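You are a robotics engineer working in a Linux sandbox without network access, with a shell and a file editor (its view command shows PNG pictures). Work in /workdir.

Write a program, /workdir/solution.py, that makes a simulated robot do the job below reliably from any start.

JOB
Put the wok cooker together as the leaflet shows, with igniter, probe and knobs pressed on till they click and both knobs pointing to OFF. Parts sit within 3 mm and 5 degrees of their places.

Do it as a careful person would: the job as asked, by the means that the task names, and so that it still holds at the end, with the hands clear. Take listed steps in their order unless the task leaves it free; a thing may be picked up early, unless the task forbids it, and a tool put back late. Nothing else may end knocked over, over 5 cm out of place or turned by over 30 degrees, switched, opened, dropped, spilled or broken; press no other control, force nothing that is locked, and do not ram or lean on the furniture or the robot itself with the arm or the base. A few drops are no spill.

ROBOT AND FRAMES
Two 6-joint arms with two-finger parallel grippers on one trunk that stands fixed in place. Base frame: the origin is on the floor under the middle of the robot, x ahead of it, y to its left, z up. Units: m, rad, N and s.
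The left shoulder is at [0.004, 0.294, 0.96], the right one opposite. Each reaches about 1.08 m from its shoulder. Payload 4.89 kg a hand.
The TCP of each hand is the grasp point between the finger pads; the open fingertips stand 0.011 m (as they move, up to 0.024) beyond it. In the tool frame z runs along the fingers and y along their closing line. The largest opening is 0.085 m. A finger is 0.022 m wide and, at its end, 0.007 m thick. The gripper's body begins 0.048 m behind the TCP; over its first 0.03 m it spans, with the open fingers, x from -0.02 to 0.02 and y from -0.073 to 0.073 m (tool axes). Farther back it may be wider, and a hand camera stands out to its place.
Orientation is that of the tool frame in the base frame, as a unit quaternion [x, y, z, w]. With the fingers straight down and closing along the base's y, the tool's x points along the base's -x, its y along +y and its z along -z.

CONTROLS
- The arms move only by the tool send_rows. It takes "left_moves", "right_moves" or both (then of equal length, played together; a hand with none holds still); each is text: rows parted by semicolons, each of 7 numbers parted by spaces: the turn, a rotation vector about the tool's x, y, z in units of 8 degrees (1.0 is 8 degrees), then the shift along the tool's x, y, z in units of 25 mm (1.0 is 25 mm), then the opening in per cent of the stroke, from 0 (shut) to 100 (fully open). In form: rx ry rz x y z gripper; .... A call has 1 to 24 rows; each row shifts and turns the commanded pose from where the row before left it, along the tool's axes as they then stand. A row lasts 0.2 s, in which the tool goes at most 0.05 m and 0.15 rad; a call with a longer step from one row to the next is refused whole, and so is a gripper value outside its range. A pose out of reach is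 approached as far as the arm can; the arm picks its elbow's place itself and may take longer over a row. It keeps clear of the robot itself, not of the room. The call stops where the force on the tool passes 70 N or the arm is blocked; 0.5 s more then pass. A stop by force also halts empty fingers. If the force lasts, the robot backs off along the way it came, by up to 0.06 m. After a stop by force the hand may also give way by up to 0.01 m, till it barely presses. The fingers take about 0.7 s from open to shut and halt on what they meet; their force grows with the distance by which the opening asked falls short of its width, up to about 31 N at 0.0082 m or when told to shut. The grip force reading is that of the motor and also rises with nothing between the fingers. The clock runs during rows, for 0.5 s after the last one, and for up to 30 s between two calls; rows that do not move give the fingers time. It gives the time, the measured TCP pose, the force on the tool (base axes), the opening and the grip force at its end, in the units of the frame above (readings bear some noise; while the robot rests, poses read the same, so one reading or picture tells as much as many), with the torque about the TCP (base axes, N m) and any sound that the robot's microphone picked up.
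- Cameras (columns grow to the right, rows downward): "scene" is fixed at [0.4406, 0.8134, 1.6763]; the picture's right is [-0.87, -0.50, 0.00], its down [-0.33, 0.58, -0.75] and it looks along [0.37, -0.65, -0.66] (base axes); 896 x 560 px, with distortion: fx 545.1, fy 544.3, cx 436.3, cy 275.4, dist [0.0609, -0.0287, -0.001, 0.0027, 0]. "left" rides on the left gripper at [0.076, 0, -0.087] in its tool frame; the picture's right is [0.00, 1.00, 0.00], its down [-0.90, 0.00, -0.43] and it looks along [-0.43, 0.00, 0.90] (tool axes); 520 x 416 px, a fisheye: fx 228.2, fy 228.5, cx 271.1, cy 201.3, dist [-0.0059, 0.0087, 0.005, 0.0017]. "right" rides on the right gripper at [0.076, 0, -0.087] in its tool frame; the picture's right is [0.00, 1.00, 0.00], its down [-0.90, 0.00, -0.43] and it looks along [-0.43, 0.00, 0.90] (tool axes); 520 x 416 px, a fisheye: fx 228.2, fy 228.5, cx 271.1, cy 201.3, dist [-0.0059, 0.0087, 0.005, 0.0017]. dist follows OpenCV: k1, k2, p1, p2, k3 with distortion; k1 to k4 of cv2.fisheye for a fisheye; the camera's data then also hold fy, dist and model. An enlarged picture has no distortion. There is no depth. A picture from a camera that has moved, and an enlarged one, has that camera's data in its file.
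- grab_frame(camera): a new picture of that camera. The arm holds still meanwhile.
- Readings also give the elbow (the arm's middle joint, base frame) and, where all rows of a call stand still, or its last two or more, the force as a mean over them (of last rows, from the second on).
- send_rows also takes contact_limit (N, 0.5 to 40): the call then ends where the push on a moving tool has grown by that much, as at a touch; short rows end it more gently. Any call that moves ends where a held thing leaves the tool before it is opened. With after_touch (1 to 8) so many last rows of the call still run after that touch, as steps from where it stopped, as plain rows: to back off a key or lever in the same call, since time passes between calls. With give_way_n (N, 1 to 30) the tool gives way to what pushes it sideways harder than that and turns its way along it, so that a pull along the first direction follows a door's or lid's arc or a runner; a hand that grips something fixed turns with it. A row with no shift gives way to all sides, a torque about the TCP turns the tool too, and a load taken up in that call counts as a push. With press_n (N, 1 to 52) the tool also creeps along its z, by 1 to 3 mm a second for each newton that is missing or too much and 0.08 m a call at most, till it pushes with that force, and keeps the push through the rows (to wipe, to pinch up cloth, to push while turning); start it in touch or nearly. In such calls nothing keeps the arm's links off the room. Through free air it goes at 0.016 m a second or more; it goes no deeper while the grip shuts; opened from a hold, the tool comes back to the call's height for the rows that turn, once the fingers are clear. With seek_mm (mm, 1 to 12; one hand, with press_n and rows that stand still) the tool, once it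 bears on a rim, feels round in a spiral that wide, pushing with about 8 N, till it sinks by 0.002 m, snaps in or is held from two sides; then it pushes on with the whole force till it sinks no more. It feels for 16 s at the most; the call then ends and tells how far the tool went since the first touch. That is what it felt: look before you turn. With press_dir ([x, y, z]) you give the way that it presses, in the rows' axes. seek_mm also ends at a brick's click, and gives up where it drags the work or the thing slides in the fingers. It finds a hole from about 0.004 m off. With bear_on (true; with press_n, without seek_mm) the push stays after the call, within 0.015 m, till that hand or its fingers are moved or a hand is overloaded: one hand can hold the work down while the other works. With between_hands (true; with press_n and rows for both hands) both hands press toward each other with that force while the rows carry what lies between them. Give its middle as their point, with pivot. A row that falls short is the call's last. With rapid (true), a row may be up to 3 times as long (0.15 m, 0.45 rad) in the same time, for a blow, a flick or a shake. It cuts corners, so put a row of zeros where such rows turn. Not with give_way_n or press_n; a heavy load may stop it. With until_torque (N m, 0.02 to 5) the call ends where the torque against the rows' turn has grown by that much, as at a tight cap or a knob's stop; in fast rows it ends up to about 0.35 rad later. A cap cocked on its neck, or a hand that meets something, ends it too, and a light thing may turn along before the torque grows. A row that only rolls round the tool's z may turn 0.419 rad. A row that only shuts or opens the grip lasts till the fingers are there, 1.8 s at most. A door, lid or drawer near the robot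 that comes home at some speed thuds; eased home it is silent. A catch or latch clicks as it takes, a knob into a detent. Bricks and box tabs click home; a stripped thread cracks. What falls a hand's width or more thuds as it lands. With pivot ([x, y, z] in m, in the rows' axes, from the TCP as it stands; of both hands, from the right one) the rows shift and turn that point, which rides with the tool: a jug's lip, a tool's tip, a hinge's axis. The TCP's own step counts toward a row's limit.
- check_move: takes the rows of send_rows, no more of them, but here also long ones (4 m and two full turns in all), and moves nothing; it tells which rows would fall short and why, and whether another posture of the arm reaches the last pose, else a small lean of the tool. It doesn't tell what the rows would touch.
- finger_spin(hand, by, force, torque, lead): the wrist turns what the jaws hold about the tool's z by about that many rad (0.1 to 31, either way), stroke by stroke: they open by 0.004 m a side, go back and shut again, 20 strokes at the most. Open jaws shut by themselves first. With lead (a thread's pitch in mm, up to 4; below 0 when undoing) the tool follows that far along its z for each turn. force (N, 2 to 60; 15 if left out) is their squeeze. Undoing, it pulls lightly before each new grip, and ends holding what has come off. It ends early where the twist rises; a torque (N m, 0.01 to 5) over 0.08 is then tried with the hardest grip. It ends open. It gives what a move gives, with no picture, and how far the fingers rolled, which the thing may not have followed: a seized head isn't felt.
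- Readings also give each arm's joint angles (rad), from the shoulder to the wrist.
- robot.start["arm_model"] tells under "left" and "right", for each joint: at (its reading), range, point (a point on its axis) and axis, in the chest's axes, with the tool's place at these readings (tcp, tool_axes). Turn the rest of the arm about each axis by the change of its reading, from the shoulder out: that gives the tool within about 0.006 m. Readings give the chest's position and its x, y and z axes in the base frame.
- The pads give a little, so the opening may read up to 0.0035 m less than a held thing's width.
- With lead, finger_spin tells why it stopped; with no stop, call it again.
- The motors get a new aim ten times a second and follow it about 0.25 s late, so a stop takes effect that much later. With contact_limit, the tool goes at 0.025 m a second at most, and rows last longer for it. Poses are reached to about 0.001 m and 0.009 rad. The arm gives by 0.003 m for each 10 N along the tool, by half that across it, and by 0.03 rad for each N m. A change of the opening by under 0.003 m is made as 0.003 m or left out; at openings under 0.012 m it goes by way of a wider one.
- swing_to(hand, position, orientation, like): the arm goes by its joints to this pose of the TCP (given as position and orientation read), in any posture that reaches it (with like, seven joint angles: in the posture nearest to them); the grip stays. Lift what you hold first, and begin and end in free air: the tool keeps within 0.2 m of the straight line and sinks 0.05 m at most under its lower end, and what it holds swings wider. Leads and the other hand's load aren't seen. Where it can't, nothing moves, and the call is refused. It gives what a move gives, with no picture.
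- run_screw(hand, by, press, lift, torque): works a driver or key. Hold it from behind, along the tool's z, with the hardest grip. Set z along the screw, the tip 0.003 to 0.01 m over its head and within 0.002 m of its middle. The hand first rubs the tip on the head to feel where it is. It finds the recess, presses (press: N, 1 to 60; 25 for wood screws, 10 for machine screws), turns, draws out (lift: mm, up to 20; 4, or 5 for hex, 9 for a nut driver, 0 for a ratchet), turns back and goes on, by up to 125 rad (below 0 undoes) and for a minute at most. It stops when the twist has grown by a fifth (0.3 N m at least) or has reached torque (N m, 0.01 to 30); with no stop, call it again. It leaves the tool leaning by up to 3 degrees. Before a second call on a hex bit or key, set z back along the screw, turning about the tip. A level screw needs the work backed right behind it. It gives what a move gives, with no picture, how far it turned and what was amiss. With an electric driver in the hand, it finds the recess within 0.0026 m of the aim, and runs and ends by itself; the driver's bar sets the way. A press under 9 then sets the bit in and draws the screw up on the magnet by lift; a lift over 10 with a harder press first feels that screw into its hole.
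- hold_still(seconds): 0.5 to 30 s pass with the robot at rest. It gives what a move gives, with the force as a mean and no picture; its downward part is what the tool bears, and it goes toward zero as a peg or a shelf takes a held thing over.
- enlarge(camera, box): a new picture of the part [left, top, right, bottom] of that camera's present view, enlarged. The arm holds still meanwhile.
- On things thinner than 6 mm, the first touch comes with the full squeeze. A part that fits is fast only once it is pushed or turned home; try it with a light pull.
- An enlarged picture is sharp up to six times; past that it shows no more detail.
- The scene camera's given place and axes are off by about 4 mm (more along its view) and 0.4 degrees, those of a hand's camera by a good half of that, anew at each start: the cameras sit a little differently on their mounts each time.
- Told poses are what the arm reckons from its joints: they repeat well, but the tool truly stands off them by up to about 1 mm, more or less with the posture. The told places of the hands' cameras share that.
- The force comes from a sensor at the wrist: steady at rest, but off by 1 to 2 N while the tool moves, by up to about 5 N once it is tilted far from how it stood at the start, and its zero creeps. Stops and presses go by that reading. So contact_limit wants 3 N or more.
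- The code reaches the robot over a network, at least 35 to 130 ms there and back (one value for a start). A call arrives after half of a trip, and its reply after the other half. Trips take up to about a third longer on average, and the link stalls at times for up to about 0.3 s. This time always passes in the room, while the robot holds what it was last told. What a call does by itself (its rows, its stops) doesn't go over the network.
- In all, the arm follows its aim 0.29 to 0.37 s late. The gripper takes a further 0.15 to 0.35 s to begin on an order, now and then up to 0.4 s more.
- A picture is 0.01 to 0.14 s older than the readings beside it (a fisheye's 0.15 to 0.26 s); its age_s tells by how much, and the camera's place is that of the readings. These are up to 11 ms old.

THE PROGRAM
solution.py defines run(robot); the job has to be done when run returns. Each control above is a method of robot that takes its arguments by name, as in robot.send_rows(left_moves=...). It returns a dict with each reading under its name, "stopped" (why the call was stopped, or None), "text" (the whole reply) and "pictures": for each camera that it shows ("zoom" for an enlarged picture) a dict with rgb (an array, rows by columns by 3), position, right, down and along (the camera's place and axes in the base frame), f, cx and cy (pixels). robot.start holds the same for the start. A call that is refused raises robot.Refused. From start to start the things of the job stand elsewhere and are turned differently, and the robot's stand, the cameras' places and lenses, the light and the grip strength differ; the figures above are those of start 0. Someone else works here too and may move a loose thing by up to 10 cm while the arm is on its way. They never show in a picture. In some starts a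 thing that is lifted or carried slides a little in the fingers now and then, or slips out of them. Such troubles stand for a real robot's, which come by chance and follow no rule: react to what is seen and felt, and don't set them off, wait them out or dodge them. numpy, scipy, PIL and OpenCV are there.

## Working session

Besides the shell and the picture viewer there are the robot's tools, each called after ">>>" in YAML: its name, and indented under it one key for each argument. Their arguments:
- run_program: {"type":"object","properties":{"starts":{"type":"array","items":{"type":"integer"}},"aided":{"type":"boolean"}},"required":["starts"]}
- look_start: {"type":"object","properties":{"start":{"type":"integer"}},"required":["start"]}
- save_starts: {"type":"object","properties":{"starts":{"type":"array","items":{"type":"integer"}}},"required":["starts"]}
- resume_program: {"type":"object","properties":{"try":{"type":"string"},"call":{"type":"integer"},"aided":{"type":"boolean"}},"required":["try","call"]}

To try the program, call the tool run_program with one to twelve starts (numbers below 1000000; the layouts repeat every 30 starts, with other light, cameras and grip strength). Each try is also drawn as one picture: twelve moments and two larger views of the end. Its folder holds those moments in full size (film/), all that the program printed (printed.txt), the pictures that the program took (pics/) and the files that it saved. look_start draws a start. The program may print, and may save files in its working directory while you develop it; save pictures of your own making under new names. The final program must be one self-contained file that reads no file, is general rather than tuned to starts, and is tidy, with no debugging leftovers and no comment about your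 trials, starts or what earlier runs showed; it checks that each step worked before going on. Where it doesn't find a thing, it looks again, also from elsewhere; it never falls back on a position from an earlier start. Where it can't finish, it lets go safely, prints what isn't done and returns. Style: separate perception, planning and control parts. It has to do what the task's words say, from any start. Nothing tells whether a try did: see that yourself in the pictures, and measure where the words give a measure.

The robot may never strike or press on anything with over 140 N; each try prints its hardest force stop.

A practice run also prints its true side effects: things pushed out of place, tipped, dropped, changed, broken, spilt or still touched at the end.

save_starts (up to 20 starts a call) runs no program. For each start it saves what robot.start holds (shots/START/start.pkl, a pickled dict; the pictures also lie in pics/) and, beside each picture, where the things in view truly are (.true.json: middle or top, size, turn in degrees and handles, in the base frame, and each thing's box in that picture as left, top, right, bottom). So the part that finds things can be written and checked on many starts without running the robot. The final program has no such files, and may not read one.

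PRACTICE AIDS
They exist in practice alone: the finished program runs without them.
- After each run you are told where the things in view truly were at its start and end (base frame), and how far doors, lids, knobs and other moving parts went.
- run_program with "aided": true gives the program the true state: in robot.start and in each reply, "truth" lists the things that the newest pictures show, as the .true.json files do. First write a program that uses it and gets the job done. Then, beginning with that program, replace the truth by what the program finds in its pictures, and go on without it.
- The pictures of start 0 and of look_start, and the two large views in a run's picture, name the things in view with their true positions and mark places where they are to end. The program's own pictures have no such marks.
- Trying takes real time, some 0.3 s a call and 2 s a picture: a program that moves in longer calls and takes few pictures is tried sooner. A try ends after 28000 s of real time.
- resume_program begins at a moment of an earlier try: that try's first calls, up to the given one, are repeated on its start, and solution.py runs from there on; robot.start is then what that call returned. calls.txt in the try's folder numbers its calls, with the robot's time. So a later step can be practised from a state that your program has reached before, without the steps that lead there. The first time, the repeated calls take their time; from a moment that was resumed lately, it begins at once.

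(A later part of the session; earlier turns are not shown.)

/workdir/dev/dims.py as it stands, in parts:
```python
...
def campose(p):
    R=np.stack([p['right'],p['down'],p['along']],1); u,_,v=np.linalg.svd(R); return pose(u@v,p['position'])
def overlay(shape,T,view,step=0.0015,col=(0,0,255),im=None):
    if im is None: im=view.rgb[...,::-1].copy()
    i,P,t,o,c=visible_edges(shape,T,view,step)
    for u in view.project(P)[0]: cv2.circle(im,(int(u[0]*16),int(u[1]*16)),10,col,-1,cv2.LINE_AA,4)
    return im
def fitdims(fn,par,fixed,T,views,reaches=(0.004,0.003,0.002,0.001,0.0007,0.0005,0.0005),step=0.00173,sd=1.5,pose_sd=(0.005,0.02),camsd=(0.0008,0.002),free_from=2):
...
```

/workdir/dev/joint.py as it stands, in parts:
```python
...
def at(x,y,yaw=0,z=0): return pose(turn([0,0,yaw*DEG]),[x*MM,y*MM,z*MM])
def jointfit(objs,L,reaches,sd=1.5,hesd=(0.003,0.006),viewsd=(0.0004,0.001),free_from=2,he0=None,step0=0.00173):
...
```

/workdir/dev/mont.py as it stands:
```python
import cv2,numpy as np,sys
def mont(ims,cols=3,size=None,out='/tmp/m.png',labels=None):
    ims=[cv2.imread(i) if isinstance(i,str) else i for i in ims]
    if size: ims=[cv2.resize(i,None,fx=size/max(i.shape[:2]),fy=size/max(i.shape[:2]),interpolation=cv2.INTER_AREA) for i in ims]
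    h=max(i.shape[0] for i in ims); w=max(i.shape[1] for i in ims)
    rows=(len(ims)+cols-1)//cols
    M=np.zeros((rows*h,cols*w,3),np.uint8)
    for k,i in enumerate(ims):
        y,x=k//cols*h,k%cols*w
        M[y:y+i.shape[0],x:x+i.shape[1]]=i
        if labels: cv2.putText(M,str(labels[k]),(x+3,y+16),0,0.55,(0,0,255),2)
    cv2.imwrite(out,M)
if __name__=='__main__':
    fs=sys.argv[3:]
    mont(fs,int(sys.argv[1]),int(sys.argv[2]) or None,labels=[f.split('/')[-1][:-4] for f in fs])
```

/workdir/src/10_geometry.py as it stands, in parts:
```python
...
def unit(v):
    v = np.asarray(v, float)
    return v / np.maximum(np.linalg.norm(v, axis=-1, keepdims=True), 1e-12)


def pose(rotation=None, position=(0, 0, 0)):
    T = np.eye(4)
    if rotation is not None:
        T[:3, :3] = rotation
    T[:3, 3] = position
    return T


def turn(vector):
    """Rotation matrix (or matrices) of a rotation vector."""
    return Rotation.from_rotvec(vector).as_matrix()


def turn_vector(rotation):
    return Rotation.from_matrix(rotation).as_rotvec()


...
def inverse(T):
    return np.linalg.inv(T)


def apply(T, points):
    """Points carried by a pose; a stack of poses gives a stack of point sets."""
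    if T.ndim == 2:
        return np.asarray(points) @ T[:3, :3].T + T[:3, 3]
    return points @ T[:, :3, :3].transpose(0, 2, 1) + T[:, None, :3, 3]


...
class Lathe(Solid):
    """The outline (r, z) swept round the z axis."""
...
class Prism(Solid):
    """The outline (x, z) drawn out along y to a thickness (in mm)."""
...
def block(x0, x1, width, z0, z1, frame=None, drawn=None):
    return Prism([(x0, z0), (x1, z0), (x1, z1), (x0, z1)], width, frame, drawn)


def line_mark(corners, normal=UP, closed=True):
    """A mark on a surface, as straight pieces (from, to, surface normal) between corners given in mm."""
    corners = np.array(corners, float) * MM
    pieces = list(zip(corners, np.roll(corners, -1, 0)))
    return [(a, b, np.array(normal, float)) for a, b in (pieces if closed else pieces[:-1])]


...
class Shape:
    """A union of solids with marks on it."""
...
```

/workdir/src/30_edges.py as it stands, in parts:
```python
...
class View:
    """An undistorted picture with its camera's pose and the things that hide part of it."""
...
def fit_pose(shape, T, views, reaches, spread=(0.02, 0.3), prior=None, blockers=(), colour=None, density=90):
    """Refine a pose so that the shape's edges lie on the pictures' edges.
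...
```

View /tmp/m.png

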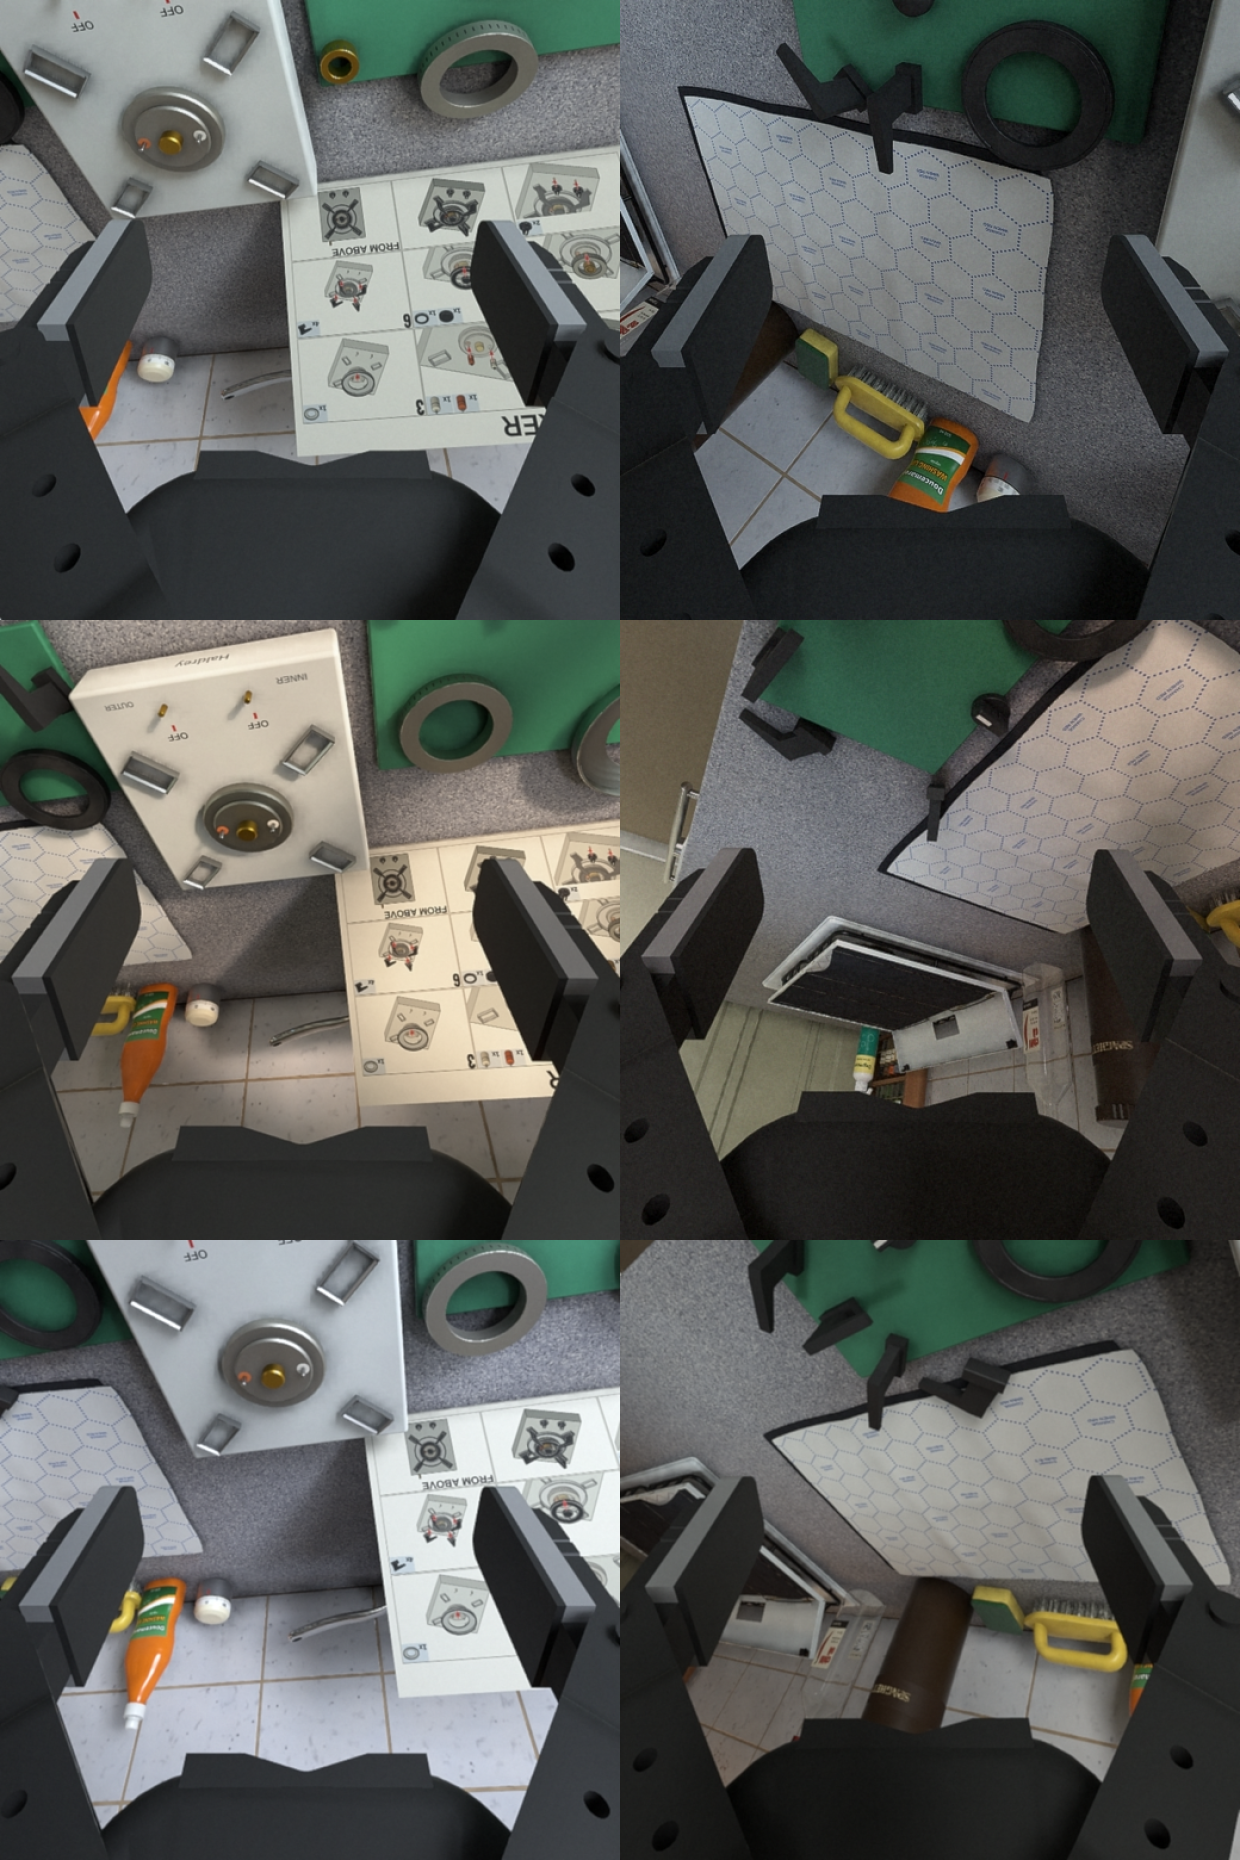

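```bash
cd /workdir && cat > /tmp/c.py <<'E'
exec(open('/workdir/dev/dims.py').read())
for s in (4,5,6,7,10,11,13,14):
    S=pickle.load(open(f'/workdir/runs/007_start{s}/log.pkl','rb'))
    out=[]
    for i in (1,10):
        M=inverse(S[i]['T'])@campose(S[i]['pic']); a=25.5*DEG
        N=np.array([[0,1,0],[-np.cos(a),0,-np.sin(a)],[-np.sin(a),0,np.cos(a)]]).T
        out.append(f"{(M[:3,3]*1000).round(1)} {(turn_vector(N.T@M[:3,:3])*1000).round(0)} f{S[i]['pic']['f']}")
    print(s,*out)
L=pickle.load(open('/workdir/runs/006_start0/log.pkl','rb'))
mont([L[i]['pic']['rgb'][...,::-1] for i in (2,7,9,13)],4,380)
print([(L[i]['opening'],L[i]['pic']['f'],L[i]['pic']['rgb'].shape) for i in (2,5,7,9,11,13)])
E
python3 /tmp/c.py
```

```text
4 [ 76.6  -0.1 -87. ] [ 0.  0. -3.] f388.8 [ 76.1  -1.4 -87.1] [-2.  2. -4.] f388.8
5 [ 75.3  -1.4 -87.4] [ 4.  0. -1.] f388.8 [ 76.1  -0.4 -85.9] [-1.  0.  4.] f388.8
6 [ 75.3  -0.1 -86.9] [ 4.  3. -3.] f388.8 [ 75.9  -0.4 -86.3] [ 2.  0. -4.] f388.8
7 [ 76.   -0.5 -87.2] [-0.  1.  4.] f388.8 [ 76.2   0.3 -86.3] [-2.  1.  0.] f388.8
10 [ 76.2   1.2 -87. ] [ 0. -2.  3.] f388.8 [ 76.4  -0.7 -87.2] [ 0.  1. -3.] f388.8
11 [ 75.8   0.2 -86.8] [ 1.  3. -4.] f388.8 [ 75.5   0.  -87.2] [3. 4. 2.] f388.8
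13 [ 76.7   1.  -87.8] [0. 1. 4.] f388.8 [ 76.1   1.  -87.2] [2. 2. 2.] f388.8
14 [ 77.2   0.6 -88.5] [ 0. -2.  3.] f388.8 [ 76.    0.9 -86.6] [-1. -1.  0.] f388.8
[(0.0853, 324.7, (520, 520, 3)), (0.0853, 324.7, (520, 520, 3)), (0.0511, 324.7, (520, 520, 3)), (0.0252, 324.7, (520, 520, 3)), (0.0122, 324.7, (520, 520, 3)), (0.0, 324.7, (520, 520, 3))]
```

View /tmp/m.png

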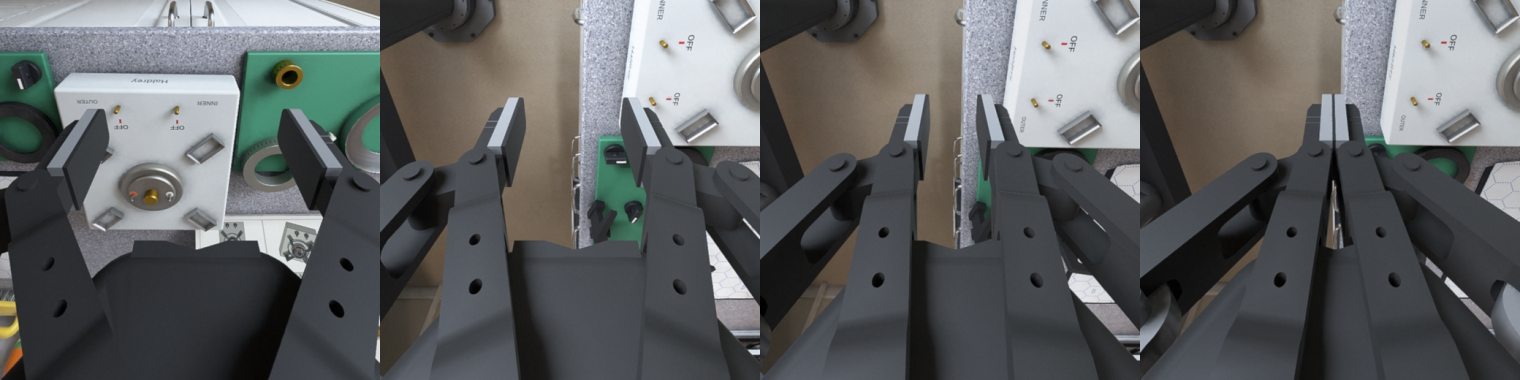

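```bash
cd /workdir && cat > /tmp/c.py <<'E'
exec(open('/workdir/dev/dims.py').read())
S=pickle.load(open(f'/workdir/runs/007_start14/log.pkl','rb'))
im=S[1]['pic']['rgb'][...,::-1]
g=lambda a:np.uint8(255*(a/255.)**0.55)
L=pickle.load(open('/workdir/runs/006_start0/log.pkl','rb'))
mont([g(cv2.resize(im[195:400,0:150],None,fx=3,fy=3,interpolation=cv2.INTER_CUBIC)),g(cv2.resize(im[400:480,130:390],None,fx=1.8,fy=1.8,interpolation=cv2.INTER_CUBIC)),g(L[4]['pic']['rgb'][...,::-1])],3)
E
python3 /tmp/c.py
```

```text
(no output)
```

View /tmp/m.png

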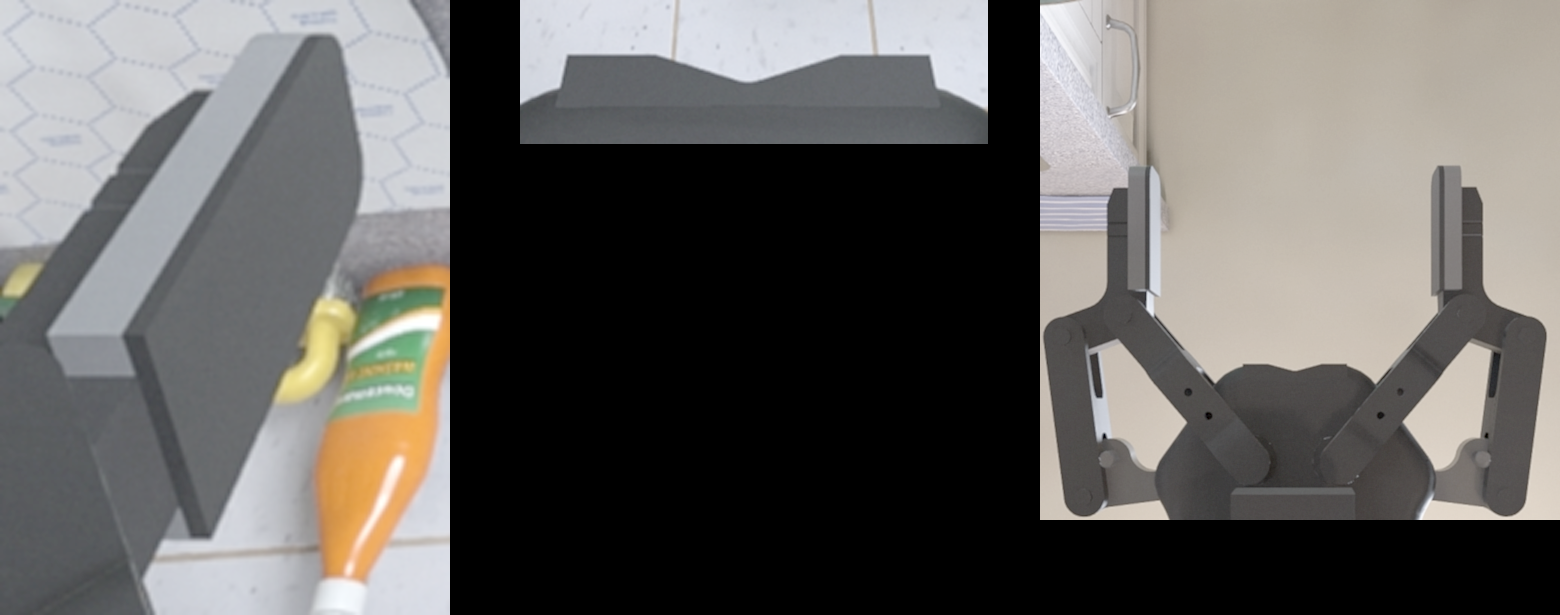

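```bash
cd /workdir && cat > /tmp/k.py <<'E'
exec(open('/workdir/dev/joint.py').read())
_,prev=pickle.load(open('/tmp/joint2.pkl','rb')); prev={n:p for n,p,T in prev}
def P(x,y,z=0.912,yaw=0): return pose(turn([0,0,yaw*DEG]),[x,y,z])
flat=[.0005,.0005,.0003,.002,.002,.01]
res={}
for s in (4,5,6,7,10,11,13,14,17,20,25,27):
    L=pickle.load(open(f'/workdir/runs/007_start{s}/log.pkl','rb'))
    if len(L)<11: print('short',s,len(L)); continue
    seen={}
    for l in L:
        for t in l.get('truth') or []: seen[(t['name'],tuple(t['centre']))]=t
    objs=[]
    for t in seen.values():
        n=t['name']; x,y,z=t['centre']; z0=t['foot_top_z'][0]
        if t['tilt']>0: continue
        def O(k,fn,T,idx,step=.003): objs.append(dict(n=k,fn=fn,par=dict(prev[k]),fixed=list(prev[k]),T=T,idx=idx,psd=flat,step=step))
        if 'body' in n: O('body',body,P(x,y,.96,t['yaw']+90)@pose(None,[.0168,0,0]),[0,2,3,4,5,6,7,8,9])
        if 'bowl' in n: O('bowl',bowl,P(x,y,z0),[3,4,5],.005)
        if 'grey' in n: O('crown',tube,P(x,y,z0),[3,4,5],.004)
        if 'brass' in n: O('brass',tube,P(x,y,z0),[3,4,5])
        if 'flame ring' in n: O('ring',ring,P(x,y,z0),[6,7,8,9],.004)
        if 'cap' in n: O('cap',cap,P(x,y,z0),[6,7,8,9])
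        if 'support' in n: O('sup',sup,P(x,y,z0,t['yaw']+180)@pose(None,[-.022,0,0]),[6,7,8,9])
    he,ve,views=jointfit(objs,L,(0.008,0.006,0.004,0.003,0.002,0.001,0.001),viewsd=(0.0005,0.001),hesd=(.004,.005))
    print(s,len(objs),(he*1000).round(1),np.abs([o['T'][:3,3]-o['T0'][:3,3] for o in objs]).max(0).round(4)*1000,flush=True)
    res[s]=he
pickle.dump(res,open('/workdir/dev/he_world.pkl','wb'))
E
time python3 /tmp/k.py
```

```text
4 9 [ 0.6  3.2 -0.4 -0.5  1.6 -1.5 -1.5  0.1  3.7 -2.5 -1.8  2.5] [0.4 0.4 0.7]
5 9 [ 0.8  1.6 -0.2  0.4 -6.4 -8.5  0.1  0.  -1.5 -1.2  3.3 -1. ] [0.6 0.9 0.7]Traceback (most recent call last):
  File "/tmp/k.py", line 14, in <module>
    n=t['name']; x,y,z=t['centre']; z0=t['foot_top_z'][0]
                                       ~^^^^^^^^^^^^^^
KeyError: 'foot_top_z'

real	0m7.849s
user	0m10.239s
sys	0m0.179s
```

```bash
cd /workdir && sed -i "s/n=t\['name'\]; x,y,z=t\['centre'\]; z0=t\['foot_top_z'\]\[0\]/n=t['name']\n        if 'foot_top_z' not in t: continue\n        x,y,z=t['centre']; z0=t['foot_top_z'][0]/" /tmp/k.py && time python3 /tmp/k.py
```

```text
4 9 [ 0.6  3.2 -0.4 -0.5  1.6 -1.5 -1.5  0.1  3.7 -2.5 -1.8  2.5] [0.4 0.4 0.7]
5 9 [ 0.8  1.6 -0.2  0.4 -6.4 -8.5  0.1  0.  -1.5 -1.2  3.3 -1. ] [0.6 0.9 0.7]
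6 8 [ 4.8 -0.2  4.7 -4.8 -0.9 -4.  -1.9  0.3  1.8 -5.5  0.8  2.9] [0.6 0.4 0.7]
7 9 [ 2.1  0.6  2.9 -2.3  3.1 -1.2  0.5  0.6 -3.2  2.6 -0.3  3.6] [0.7 0.6 0.7]
10 8 [ 0.9 -1.2  6.1 -1.8  2.8 -3.4 -0.6  0.5  0.9  1.6  2.1 -1.9] [1.2 1.6 0.5]
11 8 [-0.3  0.3 -0.  -4.8 -1.3  3.2 -4.   1.5  2.2  3.   0.8  2.8] [0.7 0.9 0.5]
13 7 [ 1.   2.2  1.5 -0.7  2.6 -1.4 -1.3  1.7 -1.3  2.5  0.6  4. ] [0.5 0.7 0.6]
14 9 [ 0.4 -2.   4.4  4.   0.  -1.6 -0.7 -1.6  0.1  0.4  4.4  5.2] [0.7 1.  0.8]
17 10 [ 1.7  1.8 -3.2  0.   3.1  1.3 -2.3 -1.5  1.  -1.6  4.   5.7] [0.4 0.8 0.5]
20 9 [-1.   2.7  1.2  1.9  0.3 -1.3 -1.4 -1.1  2.3  0.2  0.5  0.6] [0.4 0.7 1.1]
25 9 [ 1.5 -0.2 -0.7 -2.2  1.8 -4.1  0.2  0.3  4.   0.2  9.   4.3] [0.4 0.9 0.7]
27 9 [-0.1  0.4  5.7 -1.4  3.6  0.7 -0.7 -2.   0.4  1.7  4.2  1.6] [1.3 1.3 0.4]
real	0m39.516s
user	0m52.613s
sys	0m0.412s
```

```bash
cd /workdir && cat > /tmp/k2.py <<'E'
exec(open('/workdir/dev/joint.py').read())
W=pickle.load(open('/workdir/dev/he_world.pkl','rb'))
class Wire(Shape):
    def blocks(self,s,e): return np.zeros(len(s),bool)
    bounds=(np.array([-.01,-.05,-.05]),np.array([.01,.05,.01])); radius=.05
def sights(h,a,b,z0,z1,zt,zs,xf,zp,yp,zv,yv):
    M=[]; n=unit([1,0,-1]); xp=15
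    for s in(-1,1):
        M+=line_mark([(11,s*a,z1),(11,s*a,z0),(11,s*b,z0),(11,s*b,z1)],n,False)
        M+=line_mark([(11,s*a,z0),(7,s*a,z0)],n,False)
        M+=line_mark([(xf,s*h,z0+1),(xf,s*h,z1-2)],n,False)
        M+=line_mark([(4,s*h,zt),(-3,s*h,zt)],n,False)
        M+=line_mark([(8,s*(a+.5),zs),(8,s*(b-1),zs)],n,False)
        M+=line_mark([(xp,s*1,zv),(xp,s*yv,zp),(xp,s*yp,zp),(xp,s*yp,zp-3)],n,False)
    return Wire([],M)
par=dict(h=42.6,a=43.7,b=49.1,z0=-26.5,z1=3,zt=11,zs=9.8,xf=-11,zp=-48,yp=15,zv=-50,yv=7)
items=[]
for s in W:
    L=pickle.load(open(f'/workdir/runs/007_start{s}/log.pkl','rb'))
    for i,h in ((1,W[s][:6]),(10,W[s][6:])):
        M=inverse(L[i]['T'])@campose(L[i]['pic'])
        items.append((s,L[i]['pic'],M,h))
views=[View(p,M@pose(turn(h[3:]),h[:3])) for s,p,M,h in items]
c0=[v.camera.copy() for v in views]
p2,T,cams=fitdims(sights,par,['z1'],np.eye(4),views,reaches=(.003,.003,.002,.002,.0015,.001,.001,.0007,.0005,.0004,.0004),step=.0013,pose_sd=(1e-6,1e-6),camsd=(.0008,.0015),free_from=0)
print({k:round(float(v),2) for k,v in p2.items()}); print((cams*1000).round(1)); print(cams.std(0).round(5))
g=lambda a:np.uint8(255*(a/255.)**0.55)
mont([overlay(sights(**p2),T,v,.002,im=g(v.rgb[...,::-1]))[170:480] for v in views[:6]],3)
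pickle.dump(p2,open('/tmp/sights.pkl','wb'))
E
time python3 /tmp/k2.py
```

```text
{'h': 42.56, 'a': 44.13, 'b': 49.23, 'z0': -26.2, 'z1': 3.0, 'zt': 11.1, 'zs': 12.15, 'xf': -10.8, 'zp': -49.38, 'yp': 14.27, 'zv': -48.68, 'yv': 7.08}
[[-0.3 -1.1  0.4 -0.4  0.   1.1]
 [ 0.3  1.2  0.8  0.   0.3  0.1]
 [ 0.5 -0.3  0.2  0.1  0.1  0. ]
 [-0.5  0.3 -1.3  0.6 -0.4 -0.8]
 [ 0.1 -1.  -0.4 -0.8 -0.1  1. ]
 [-0.   0.2 -0.4 -0.7 -0.2  0.9]
 [ 0.4 -0.6  0.7  1.6  0.3 -1.4]
 [-0.2  0.9 -0.5  0.8 -0.2 -1.1]
 [ 0.1 -1.2 -0.9  0.1 -0.1 -0.3]
 [-1.3  2.2  0.6  0.3 -0.1 -0.3]
 [-0.5  0.8 -0.8 -0.3 -0.5  0.4]
 [ 0.3  0.5  0.1  1.1 -0.1 -1.2]
 [-0.2 -1.4  0.6  0.8 -0.  -0.5]
 [-0.2 -0.2  0.8  0.6  0.  -0.2]
 [-0.5 -0.2  1.2 -0.1  0.2 -0.7]
 [-0.2  1.6 -0.9  0.3 -0.2 -1.2]
 [ 0.2 -1.4 -0.3  0.4 -0.   1. ]
 [-0.2  0.8 -0.3  1.3  0.  -1.1]
 [ 0.8 -0.5  0.2 -0.8  0.1  1. ]
 [-1.7 -0.3  0.6  0.4 -0.3  0.4]
 [ 0.8 -0.1 -0.2 -0.   0.2  0.3]
 [ 0.1  1.7 -1.  -0.1 -0.2 -0.8]
 [-0.7 -1.   0.5  0.4 -0.1  0.8]
 [ 1.7  0.6 -0.5 -0.4  0.5  0. ]]
[0.00066 0.00101 0.00067 0.00062 0.00023 0.0008 ]
real	0m1.303s
user	0m2.246s
sys	0m0.120s
```

View /tmp/m.png

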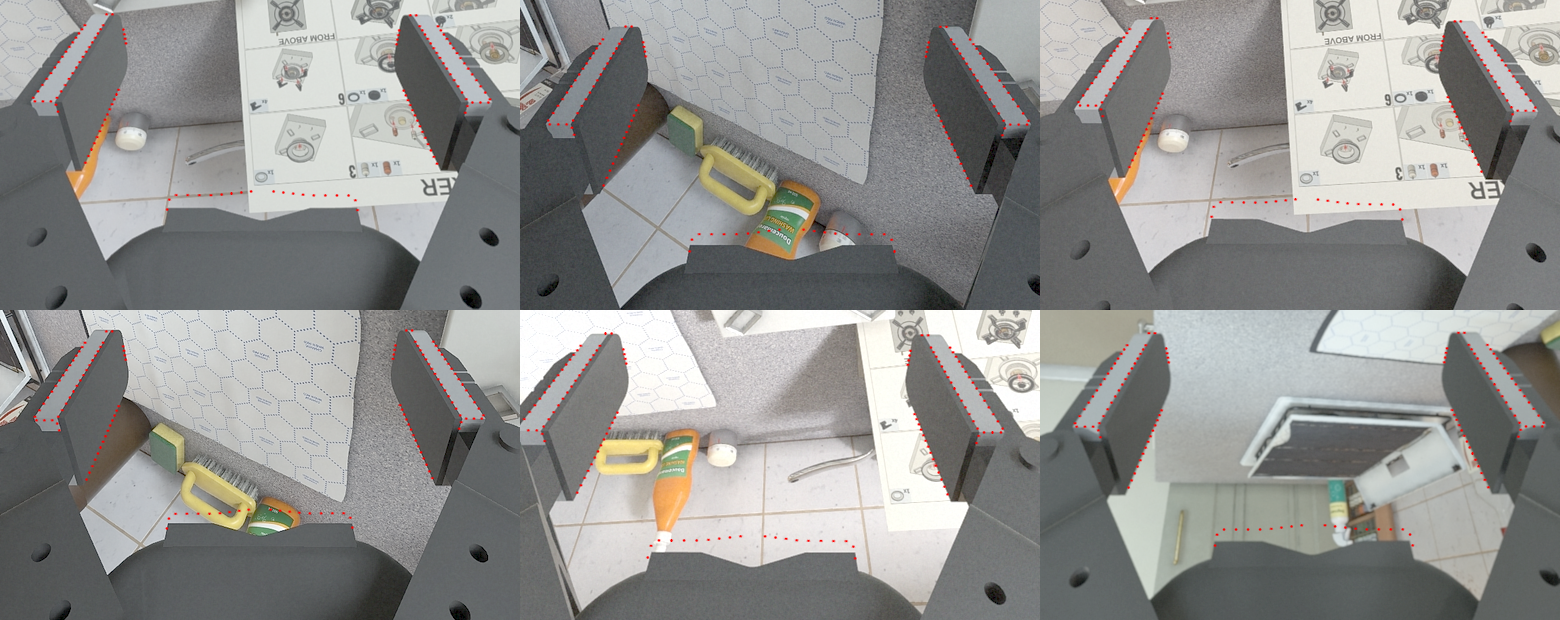

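```bash
cd /workdir && sed -i 's/xp=15$/xp=9/; s/zp=-48,yp=15,zv=-50,yv=7/zp=-48.3,yp=15.7,zv=-50.5,yv=7.5/; s/zs=9.8/zs=10.5/' /tmp/k2.py && cat >> /tmp/k2.py <<'E'
sh=sights(**p2)
# pad-only calibration from the told mount
errs=[]
for (s,p,M,h),vw in zip(items,views):
    best=None
    for dz in (-.004,0,.004):
      for dx in (-.003,.003):
        v=View(p,M)
        T0=pose(None,M[:3,:3]@[dx,0,dz])
        f=fit_pose(sh,T0,[v],(.005,.003,.002,.001,.0007,.0005),spread=(.004,.005),prior=np.eye(4),density=240)
        if best is None or f.support>best.support: best=f
    C=inverse(best.pose)@M; W_=M@pose(turn(h[3:]),h[:3])
    e=lambda X,A,B: apply(A@inverse(B),X)-X
    errs.append(np.r_[e(np.zeros(3),C,W_),e(np.array([-.05,0,.2]),C,W_),e(np.zeros(3),C,vw.camera),e(np.array([-.05,0,.2]),M,W_),best.support/1000])
np.set_printoptions(linewidth=200,suppress=True)
print((np.array(errs)*1000).round(1)); print(np.sqrt(np.mean(np.square(errs),0)).round(5)*1000)
E
python3 /tmp/k2.py | grep -v '^ \[[ -]*[0-9.]* *[-0-9.]* *[-0-9.]* *[-0-9.]* *[-0-9.]* *[-0-9.]* *\]$'
```

```text
{'h': 42.63, 'a': 44.13, 'b': 49.23, 'z0': -26.17, 'z1': 3.0, 'zt': 11.28, 'zs': 12.18, 'xf': -10.96, 'zp': -47.53, 'yp': 15.69, 'zv': -49.42, 'yv': 7.99}
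[[-0.3 -1.1  0.4 -0.6  0.1  1. ]
 [ 1.6  0.7  0.8 -0.1  0.6 -0. ]]
[0.00067 0.00101 0.00078 0.00094 0.00023 0.00099]
[[-0.3 -1.1  0.5 -0.  -0.8  0.5  0.   0.   0.   2.9 -1.1  1.8  1. ]
 [ 0.4  1.2  0.9  0.8  1.3  1.   0.   0.   0.   2.5  2.  -3.   0.9]
 [ 0.5 -0.1  0.8  0.1  0.9  0.7 -0.   0.1 -0.   1.2  1.3  0.8  1. ]
 [-0.5  0.2 -1.6 -0.3 -0.2 -1.6  0.  -0.1  0.  -0.3 -1.1  1.5  0.9]
 [ 0.1 -1.  -0.3  0.2 -1.1 -0.2  0.   0.   0.   3.2 -4.5 -3.7  1. ]
 [-0.   0.3 -0.3  0.4  0.3 -0.3  0.   0.   0.   2.6  1.6 -0.8  0.9]
 [ 0.5 -0.7  0.9  0.7 -1.4  0.9  0.  -0.1  0.   2.5 -3.  -2.   1. ]
 [-0.2  0.9 -0.6 -0.3  0.2 -0.7 -0.  -0.  -0.  -1.6 -0.5  2.8  0.9]
 [ 0.1 -1.2 -0.8  0.4 -1.2 -0.8  0.  -0.   0.   2.1 -1.7 -5.8  1. ]
 [-1.3  2.2  0.7 -1.3  1.3  0.7 -0.   0.   0.   0.4 -0.  -0.7  0.9]
 [-0.5  0.8 -1.   0.2  0.6 -0.8  0.   0.   0.1  1.6  0.7  0.8  0.9]
 [ 0.3  0.4  0.1 -0.5 -0.4 -0.1 -0.1 -0.1 -0.1  1.5  3.7 -1.7  0.9]
 [-0.2 -1.5  0.6 -0.2 -1.6  0.6 -0.  -0.   0.   2.8 -1.8 -0.3  0.9]
 [-0.3 -0.3  0.9 -0.8 -0.7  0.7 -0.  -0.  -0.1  0.3  1.   1.6  0.9]
 [-0.5 -0.1  1.2 -0.9  0.1  1.1 -0.  -0.  -0.  -1.  -0.4 -5.3  0.9]
 [-0.2  1.7 -0.9 -0.3  1.1 -0.9  0.  -0.  -0.  -1.5 -0.7 -0.9  0.9]
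 [ 0.2 -1.3  0.3  0.5 -1.3  0.4  0.   0.1  0.1  0.2 -2.7  3.7  0.9]
 [-0.2  0.8 -0.3  0.4 -0.4 -0.2  0.  -0.1  0.1 -0.5  1.  -1.4  0.9]
 [ 0.7 -0.5  0.2  0.6  0.3  0.1 -0.   0.  -0.   2.4  1.  -0.1  0.9]
 [-1.7 -0.5 -0.9 -1.6 -0.7 -0.8  0.  -0.   0.  -0.   1.2 -2.6  0.9]
 [ 0.8 -0.1 -0.   0.7 -0.3 -0.1  0.   0.  -0.   0.2 -2.   0.8  1. ]
 [ 0.   1.8 -0.9 -0.   1.  -0.9 -0.  -0.  -0.   2.  -3.  -3.5  0.9]
 [-0.7 -1.1 -1.  -0.5 -1.5 -0.9  0.   0.   0.   3.3 -1.  -4.8  0.9]
 [-1.9  3.1 -0.1 -1.9  1.7 -0.1 -3.6  2.4 -1.  -2.1 -0.6 -1.4  0.9]]
[0.71 1.19 0.76 0.73 0.97 0.73 0.74 0.5  0.2  1.91 1.91 2.68 0.93]
```

```bash
cd /workdir
cat > /tmp/j3.py <<'E'
exec(open('/workdir/dev/joint.py').read())
L=pickle.load(open('/workdir/runs/005_start0/log.pkl','rb'))
he0,prev=pickle.load(open('/tmp/joint2.pkl','rb')); prev={n:(p,T) for n,p,T in prev}
def sup(fl,fw,fh,t,x0,x1,x2,z2,x3,z3,z4,x5,z5,x6,z6):
    return Shape([block(-fl/2,fl/2,fw,0,fh),Prism([(x0,fh),(x1,fh),(x2,z2),(x3,z3),(x3,z4),(x5,z5),(x6,z6)],t)])
def body2(xb,xf,w,R1,h1,R2,h2,rb,hb,sr,sl,sw,sh,c1,c2,cb,il,iw):
    S=[block(xf,xb,w,-45,0,drawn=[2,3]),
       Lathe([(0,0),(R1,0),(R1,h1-c1),(R1-c1,h1),(R2,h1),(R2,h2-c2),(R2-c2,h2),(rb,h2),(rb,hb-cb),(rb-cb,hb),(0,hb)])]
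    for a in (45,135,225,315): S.append(block(sr-sl/2,sr+sl/2,sw,0,sh,at(0,0,a)))
    return Shape(S)
sp=dict(fl=44,fw=20,fh=13,t=12,x0=-18,x1=12,x2=18,z2=45,x3=66,z3=48,z4=54,x5=18,z5=61,x6=-10,z6=63.5)
objs=[dict(n=n,fn=sup,par=dict(sp),fixed=['x5'],T=prev[n][1],idx=idx,psd=[.002,.002,.0002,.002,.002,.02],sd=3,step=.002) for n,idx in (('sup',[35,36,37,38]),('sup2',[39,40,41,42]))]
bp={k:prev['body'][0].get(k,0) for k in 'xb,xf,w,R1,h1,R2,h2,rb,hb,sr,sl,sw,sh,c1,c2,cb,il,iw'.split(',')}
objs.append(dict(n='b',fn=body2,par=bp,fixed=['il','iw'],T=prev['body'][1],idx=range(13),psd=[.002,.0005,.0002,.001,.001,.03],step=.0021))
he,ve,views=jointfit(objs,L,(0.002,0.002,0.001,0.001,0.0007,0.0005,0.0005),he0=he0,free_from=0)
for o in objs: print(o['n'],{k:round(float(v),1) for k,v in o['par'].items()})
g=lambda a:np.uint8(255*(a/255.)**0.6)
mont([g(L[i]['pic']['rgb'][...,::-1]) for i in (41,10,11,12,3,7)],3,440)
E
python3 /tmp/j3.py
```

```text
sup {'fl': 43.9, 'fw': 20.0, 'fh': 13.0, 't': 12.0, 'x0': -17.6, 'x1': 12.0, 'x2': 17.9, 'z2': 44.9, 'x3': 65.9, 'z3': 47.9, 'z4': 53.9, 'x5': 18.0, 'z5': 60.7, 'x6': -9.8, 'z6': 63.0}
sup2 {'fl': 43.9, 'fw': 20.0, 'fh': 13.0, 't': 12.0, 'x0': -17.8, 'x1': 12.0, 'x2': 18.0, 'z2': 44.9, 'x3': 65.9, 'z3': 47.8, 'z4': 53.8, 'x5': 18.0, 'z5': 60.7, 'x6': -9.4, 'z6': 64.3}
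b {'xb': 120.5, 'xf': -176.9, 'w': 247.7, 'R1': 49.9, 'h1': 13.3, 'R2': 37.4, 'h2': 18.4, 'rb': 11.0, 'hb': 30.3, 'sr': 116.2, 'sl': 51.1, 'sw': 27.1, 'sh': 10.6, 'c1': 2.0, 'c2': 2.0, 'cb': 1.5, 'il': 0.0, 'iw': 0.0}
```

View /tmp/m.png

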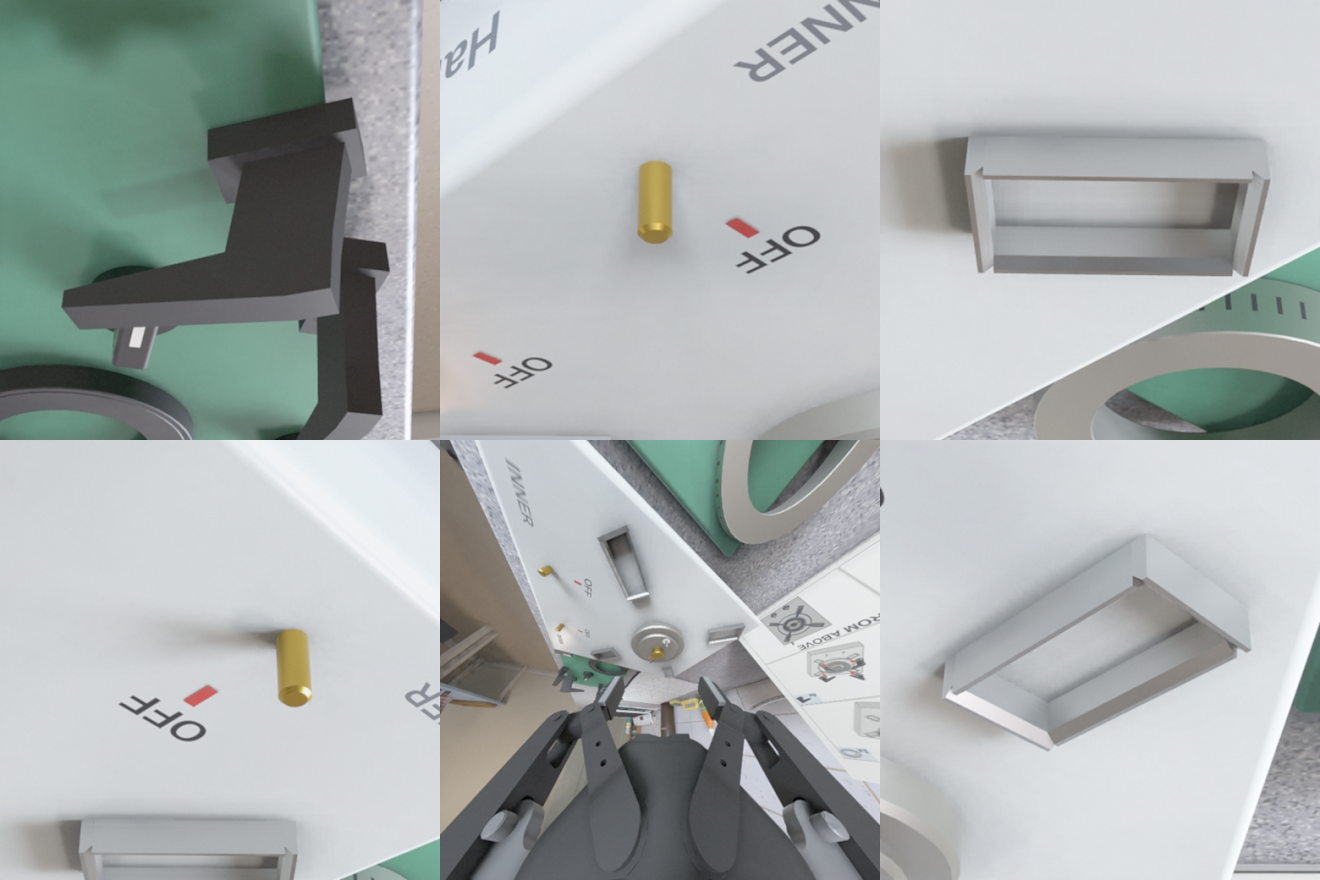

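```bash
cd /workdir && cat > /tmp/c.py <<'E'
import pickle,json,glob,numpy as np
np.set_printoptions(suppress=True,linewidth=200)
for s in range(30):
    st=pickle.load(open(f'shots/{s}/start.pkl','rb'))
    if s==0: print(st.keys()); print(st['arm_model']['left'])
    T={}
    for f in glob.glob(f'shots/{s}/pics/*.true.json'):
        t=json.load(open(f))
        for x in (t if isinstance(t,list) else t.get('things',t)): T[(x['name'],tuple(x.get('centre',x.get('top',[0]))))]=x
    b=[x for x in T.values() if 'body' in x['name']][0]
    oth=[(x['name'][:9],np.round(np.array(x['centre'])-b['centre'],2).tolist(),x['size'],x['yaw']) for x in T.values() if 'leaf' in x['name']]
    P=np.array([np.array(x['centre'])-b['centre'] for x in T.values() if any(k in x['name'] for k in('bowl','crown','flame','support','igniter','knob'))])
    print(s,st['chest position'],b['centre'],b['yaw'],st['left_position'][:2],st['right_position'][:2],P.min(0)[:2].round(2),P.max(0)[:2].round(2),[o[1:] for o in oth])
E
python3 /tmp/c.py | cut -c1-1100
```

```text
dict_keys(['stopped', 'text', 'clock', 'left_position', 'left_orientation', 'left_force', 'left_ft_torque', 'left_opening', 'left_grip_force', 'left_joint angles', 'left_elbow', 'right_position', 'right_orientation', 'right_force', 'right_ft_torque', 'right_opening', 'right_grip_force', 'right_joint angles', 'right_elbow', 'chest position', 'chest axes', 'pictures', 'arm_model'])
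{'at': [0.42132, 0.04032, 0.0, 1.37846, 1.41878, 1.57045, 0.42045], 'range': [[-2.96706, 2.96706], [-1.65806, 1.95477], [0.0, 0.0], [0.03491, 2.86234], [-1.15192, 4.76475], [-2.96706, 2.96706], [-3.05433, 3.05433]], 'point': [[0.06, 0.42, 0.0], [0.0036, 0.2941, 0.0], [0.0036, 0.2941, 0.0], [0.0728, 0.4066, 0.4247], [0.4264, 0.2481, 0.484], [0.3744, 0.1322, 0.484], [0.4656, 0.0913, 0.384]], 'axis': [[0.0, 0.0, -1.0], [0.409, 0.9125, 0.0], [0.0, 0.0, 0.0], [0.409, 0.9125, 0.0], [-0.409, -0.9125, 0.0], [0.9125, -0.409, -0.0001], [0.0002, 0.0003, 1.0]], 'slides': [False, False, False, False, False, False, False], 'tcp': [0.4656, 0.0912, 0.242], 'tool_axes': [[-1.0, 0.0009, 0.0002], [0.0009, 1.0, -0.0003], [-0.0002, -0.0003, -1.0]]}
0 [-0.0002, 0.0001, 0.9601] [0.845, 0.038, 0.945] -91.0 [0.4657, 0.0911] [0.5114, -0.2309] [-0.19 -0.44] [0.02 0.41] []
1 [0.0, 0.0003, 0.96] [0.715, 0.135, 0.945] -90.0 [0.5179, 0.2144] [0.5201, -0.2089] [-0.21 -0.47] [0.01 0.41] []
2 [0.0, -0.0001, 0.9601] [0.715, 0.035, 0.945] -90.0 [0.4681, 0.074] [0.4626, -0.3169] [-0.23 -0.48] [0.   0.43] []
3 [0.0002, -0.0001, 0.9601] [0.815, 0.035, 0.945] -90.0 [0.4592, 0.1183] [0.4868, -0.2777] [-0.21 -0.42] [0.01 0.41] []
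4 [-0.0001, -0.0001, 0.9601] [0.765, 0.035, 0.945] -90.0 [0.4515, 0.1453] [0.4075, -0.2419] [-0.21 -0.47] [0.03 0.42] []
5 [0.0001, 0.0001, 0.9599] [0.744, 0.031, 0.945] -91.0 [0.4467, 0.16] [0.4547, -0.3281] [-0.22 -0.44] [0.03 0.41] []
6 [-0.0001, 0.0001, 0.9601] [0.815, 0.185, 0.945] -90.0 [0.4893, 0.2729] [0.436, -0.1881] [-0.23 -0.5 ] [0.05 0.41] []
7 [0.0, -0.0001, 0.9601] [0.815, 0.185, 0.945] -90.0 [0.4062, 0.2451] [0.5385, -0.1557] [-0.23 -0.54] [0.02 0.42] []
8 [-0.0, 0.0002, 0.96] [0.897, 0.233, 0.945] -91.0 [0.4308, 0.1974] [0.3809, -0.5887] [-0.17 -0.43] [0.03 0.4 ] []
9 [-0.0001, 0.0003, 0.96] [0.815, 0.135, 0.945] -90.0 [0.3711, 0.115] [0.4381, -0.1807] [-0.23 -0.5 ] [-0.01  0.41] []
10 [0.0001, -0.0001, 0.9599] [0.865, 0.085, 0.945] -90.0 [0.3707, 0.1135] [0.4869, -0.2775] [-0.21 -0.53] [0.02 0.45] []
11 [0.0001, -0.0, 0.9598] [0.778, 0.183, 0.945] 93.0 [0.4716, 0.3028] [0.3735, -0.1065] [-0.19 -0.55] [0.05 0.42] []
12 [0.0001, 0.0001, 0.9601] [0.765, 0.185, 0.945] -90.0 [0.4942, 0.2642] [0.3671, -0.1244] [-0.21 -0.48] [0.01 0.42] []
13 [-0.0, -0.0, 0.9601] [0.715, 0.085, 0.945] -90.0 [0.4437, 0.1669] [0.4379, -0.182] [-0.2  -0.55] [0.06 0.41] []
14 [-0.0002, -0.0, 0.96] [0.765, 0.135, 0.945] -90.0 [0.3584, 0.1493] [0.4328, -0.1926] [-0.23 -0.46] [0.04 0.46] []
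15 [-0.0, 0.0002, 0.96] [0.765, 0.235, 0.945] -90.0 [0.4839, 0.2817] [0.3721, -0.1109] [-0.21 -0.45] [-0.02  0.44] []
16 [0.0, 0.0002, 0.9601] [0.765, 0.085, 0.945] -90.0 [0.4594, 0.1177] [0.4879, -0.277] [-0.23 -0.47] [-0.01  0.41] []
17 [0.0001, -0.0001, 0.96] [0.715, 0.185, 0.945] -90.0 [0.3609, 0.1431] [0.4176, -0.2243] [-0.24 -0.49] [-0.04  0.4 ] []
18 [-0.0, -0.0001, 0.9599] [0.865, 0.035, 0.945] -90.0 [0.3764, 0.0941] [0.5015, -0.2502] [-0.19 -0.52] [0.03 0.45] []
19 [-0.0001, -0.0, 0.9602] [0.915, 0.085, 0.945] -90.0 [0.3658, 0.129] [0.5276, -0.3282] [-0.21 -0.5 ] [0.01 0.44] []
20 [-0.0002, 0.0, 0.9599] [0.915, 0.085, 0.945] -90.0 [0.4365, 0.1848] [0.5205, -0.3408] [-0.21 -0.5 ] [0.05 0.42] []
21 [0.0001, -0.0002, 0.96] [0.865, 0.235, 0.945] -90.0 [0.51, 0.2326] [0.4493, -0.1527] [-0.2  -0.48] [-0.02  0.43] []
22 [0.0, 0.0001, 0.96] [0.759, 0.183, 0.945] -93.0 [0.4974, 0.2583] [0.3609, -0.142] [-0.23 -0.42] [0.02 0.43] []
23 [-0.0, -0.0, 0.9601] [0.829, 0.083, 0.945] -90.0 [0.3735, 0.107] [0.4061, -0.2436] [-0.17 -0.42] [0.01 0.42] []
24 [-0.0001, 0.0, 0.96] [0.765, 0.135, 0.945] -90.0 [0.4992, 0.2555] [0.4149, -0.2294] [-0.23 -0.42] [0.   0.42] []
25 [0.0002, -0.0, 0.9599] [0.815, 0.085, 0.945] -90.0 [0.5013, 0.251] [0.4993, -0.2547] [-0.2  -0.49] [0.05 0.42] []
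26 [-0.0001, 0.0, 0.9598] [0.715, 0.085, 0.945] -90.0 [0.523, 0.2008] [0.4355, -0.1874] [-0.21 -0.47] [0.01 0.41] []
27 [0.0001, 0.0001, 0.9601] [0.692, 0.088, 0.945] 91.0 [0.4491, 0.1535] [0.565, -0.2669] [-0.15 -0.45] [0.12 0.45] []
28 [-0.0001, -0.0001, 0.9602] [0.715, 0.185, 0.945] -90.0 [0.4673, 0.3101] [0.4566, -0.1281] [-0.21 -0.44] [-0.03  0.41] []
29 [0.0001, 0.0002, 0.9598] [0.715, 0.135, 0.945] -90.0 [0.5073, 0.238] [0.5135, -0.2249] [-0.21 -0.49] [0.   0.44] []
```

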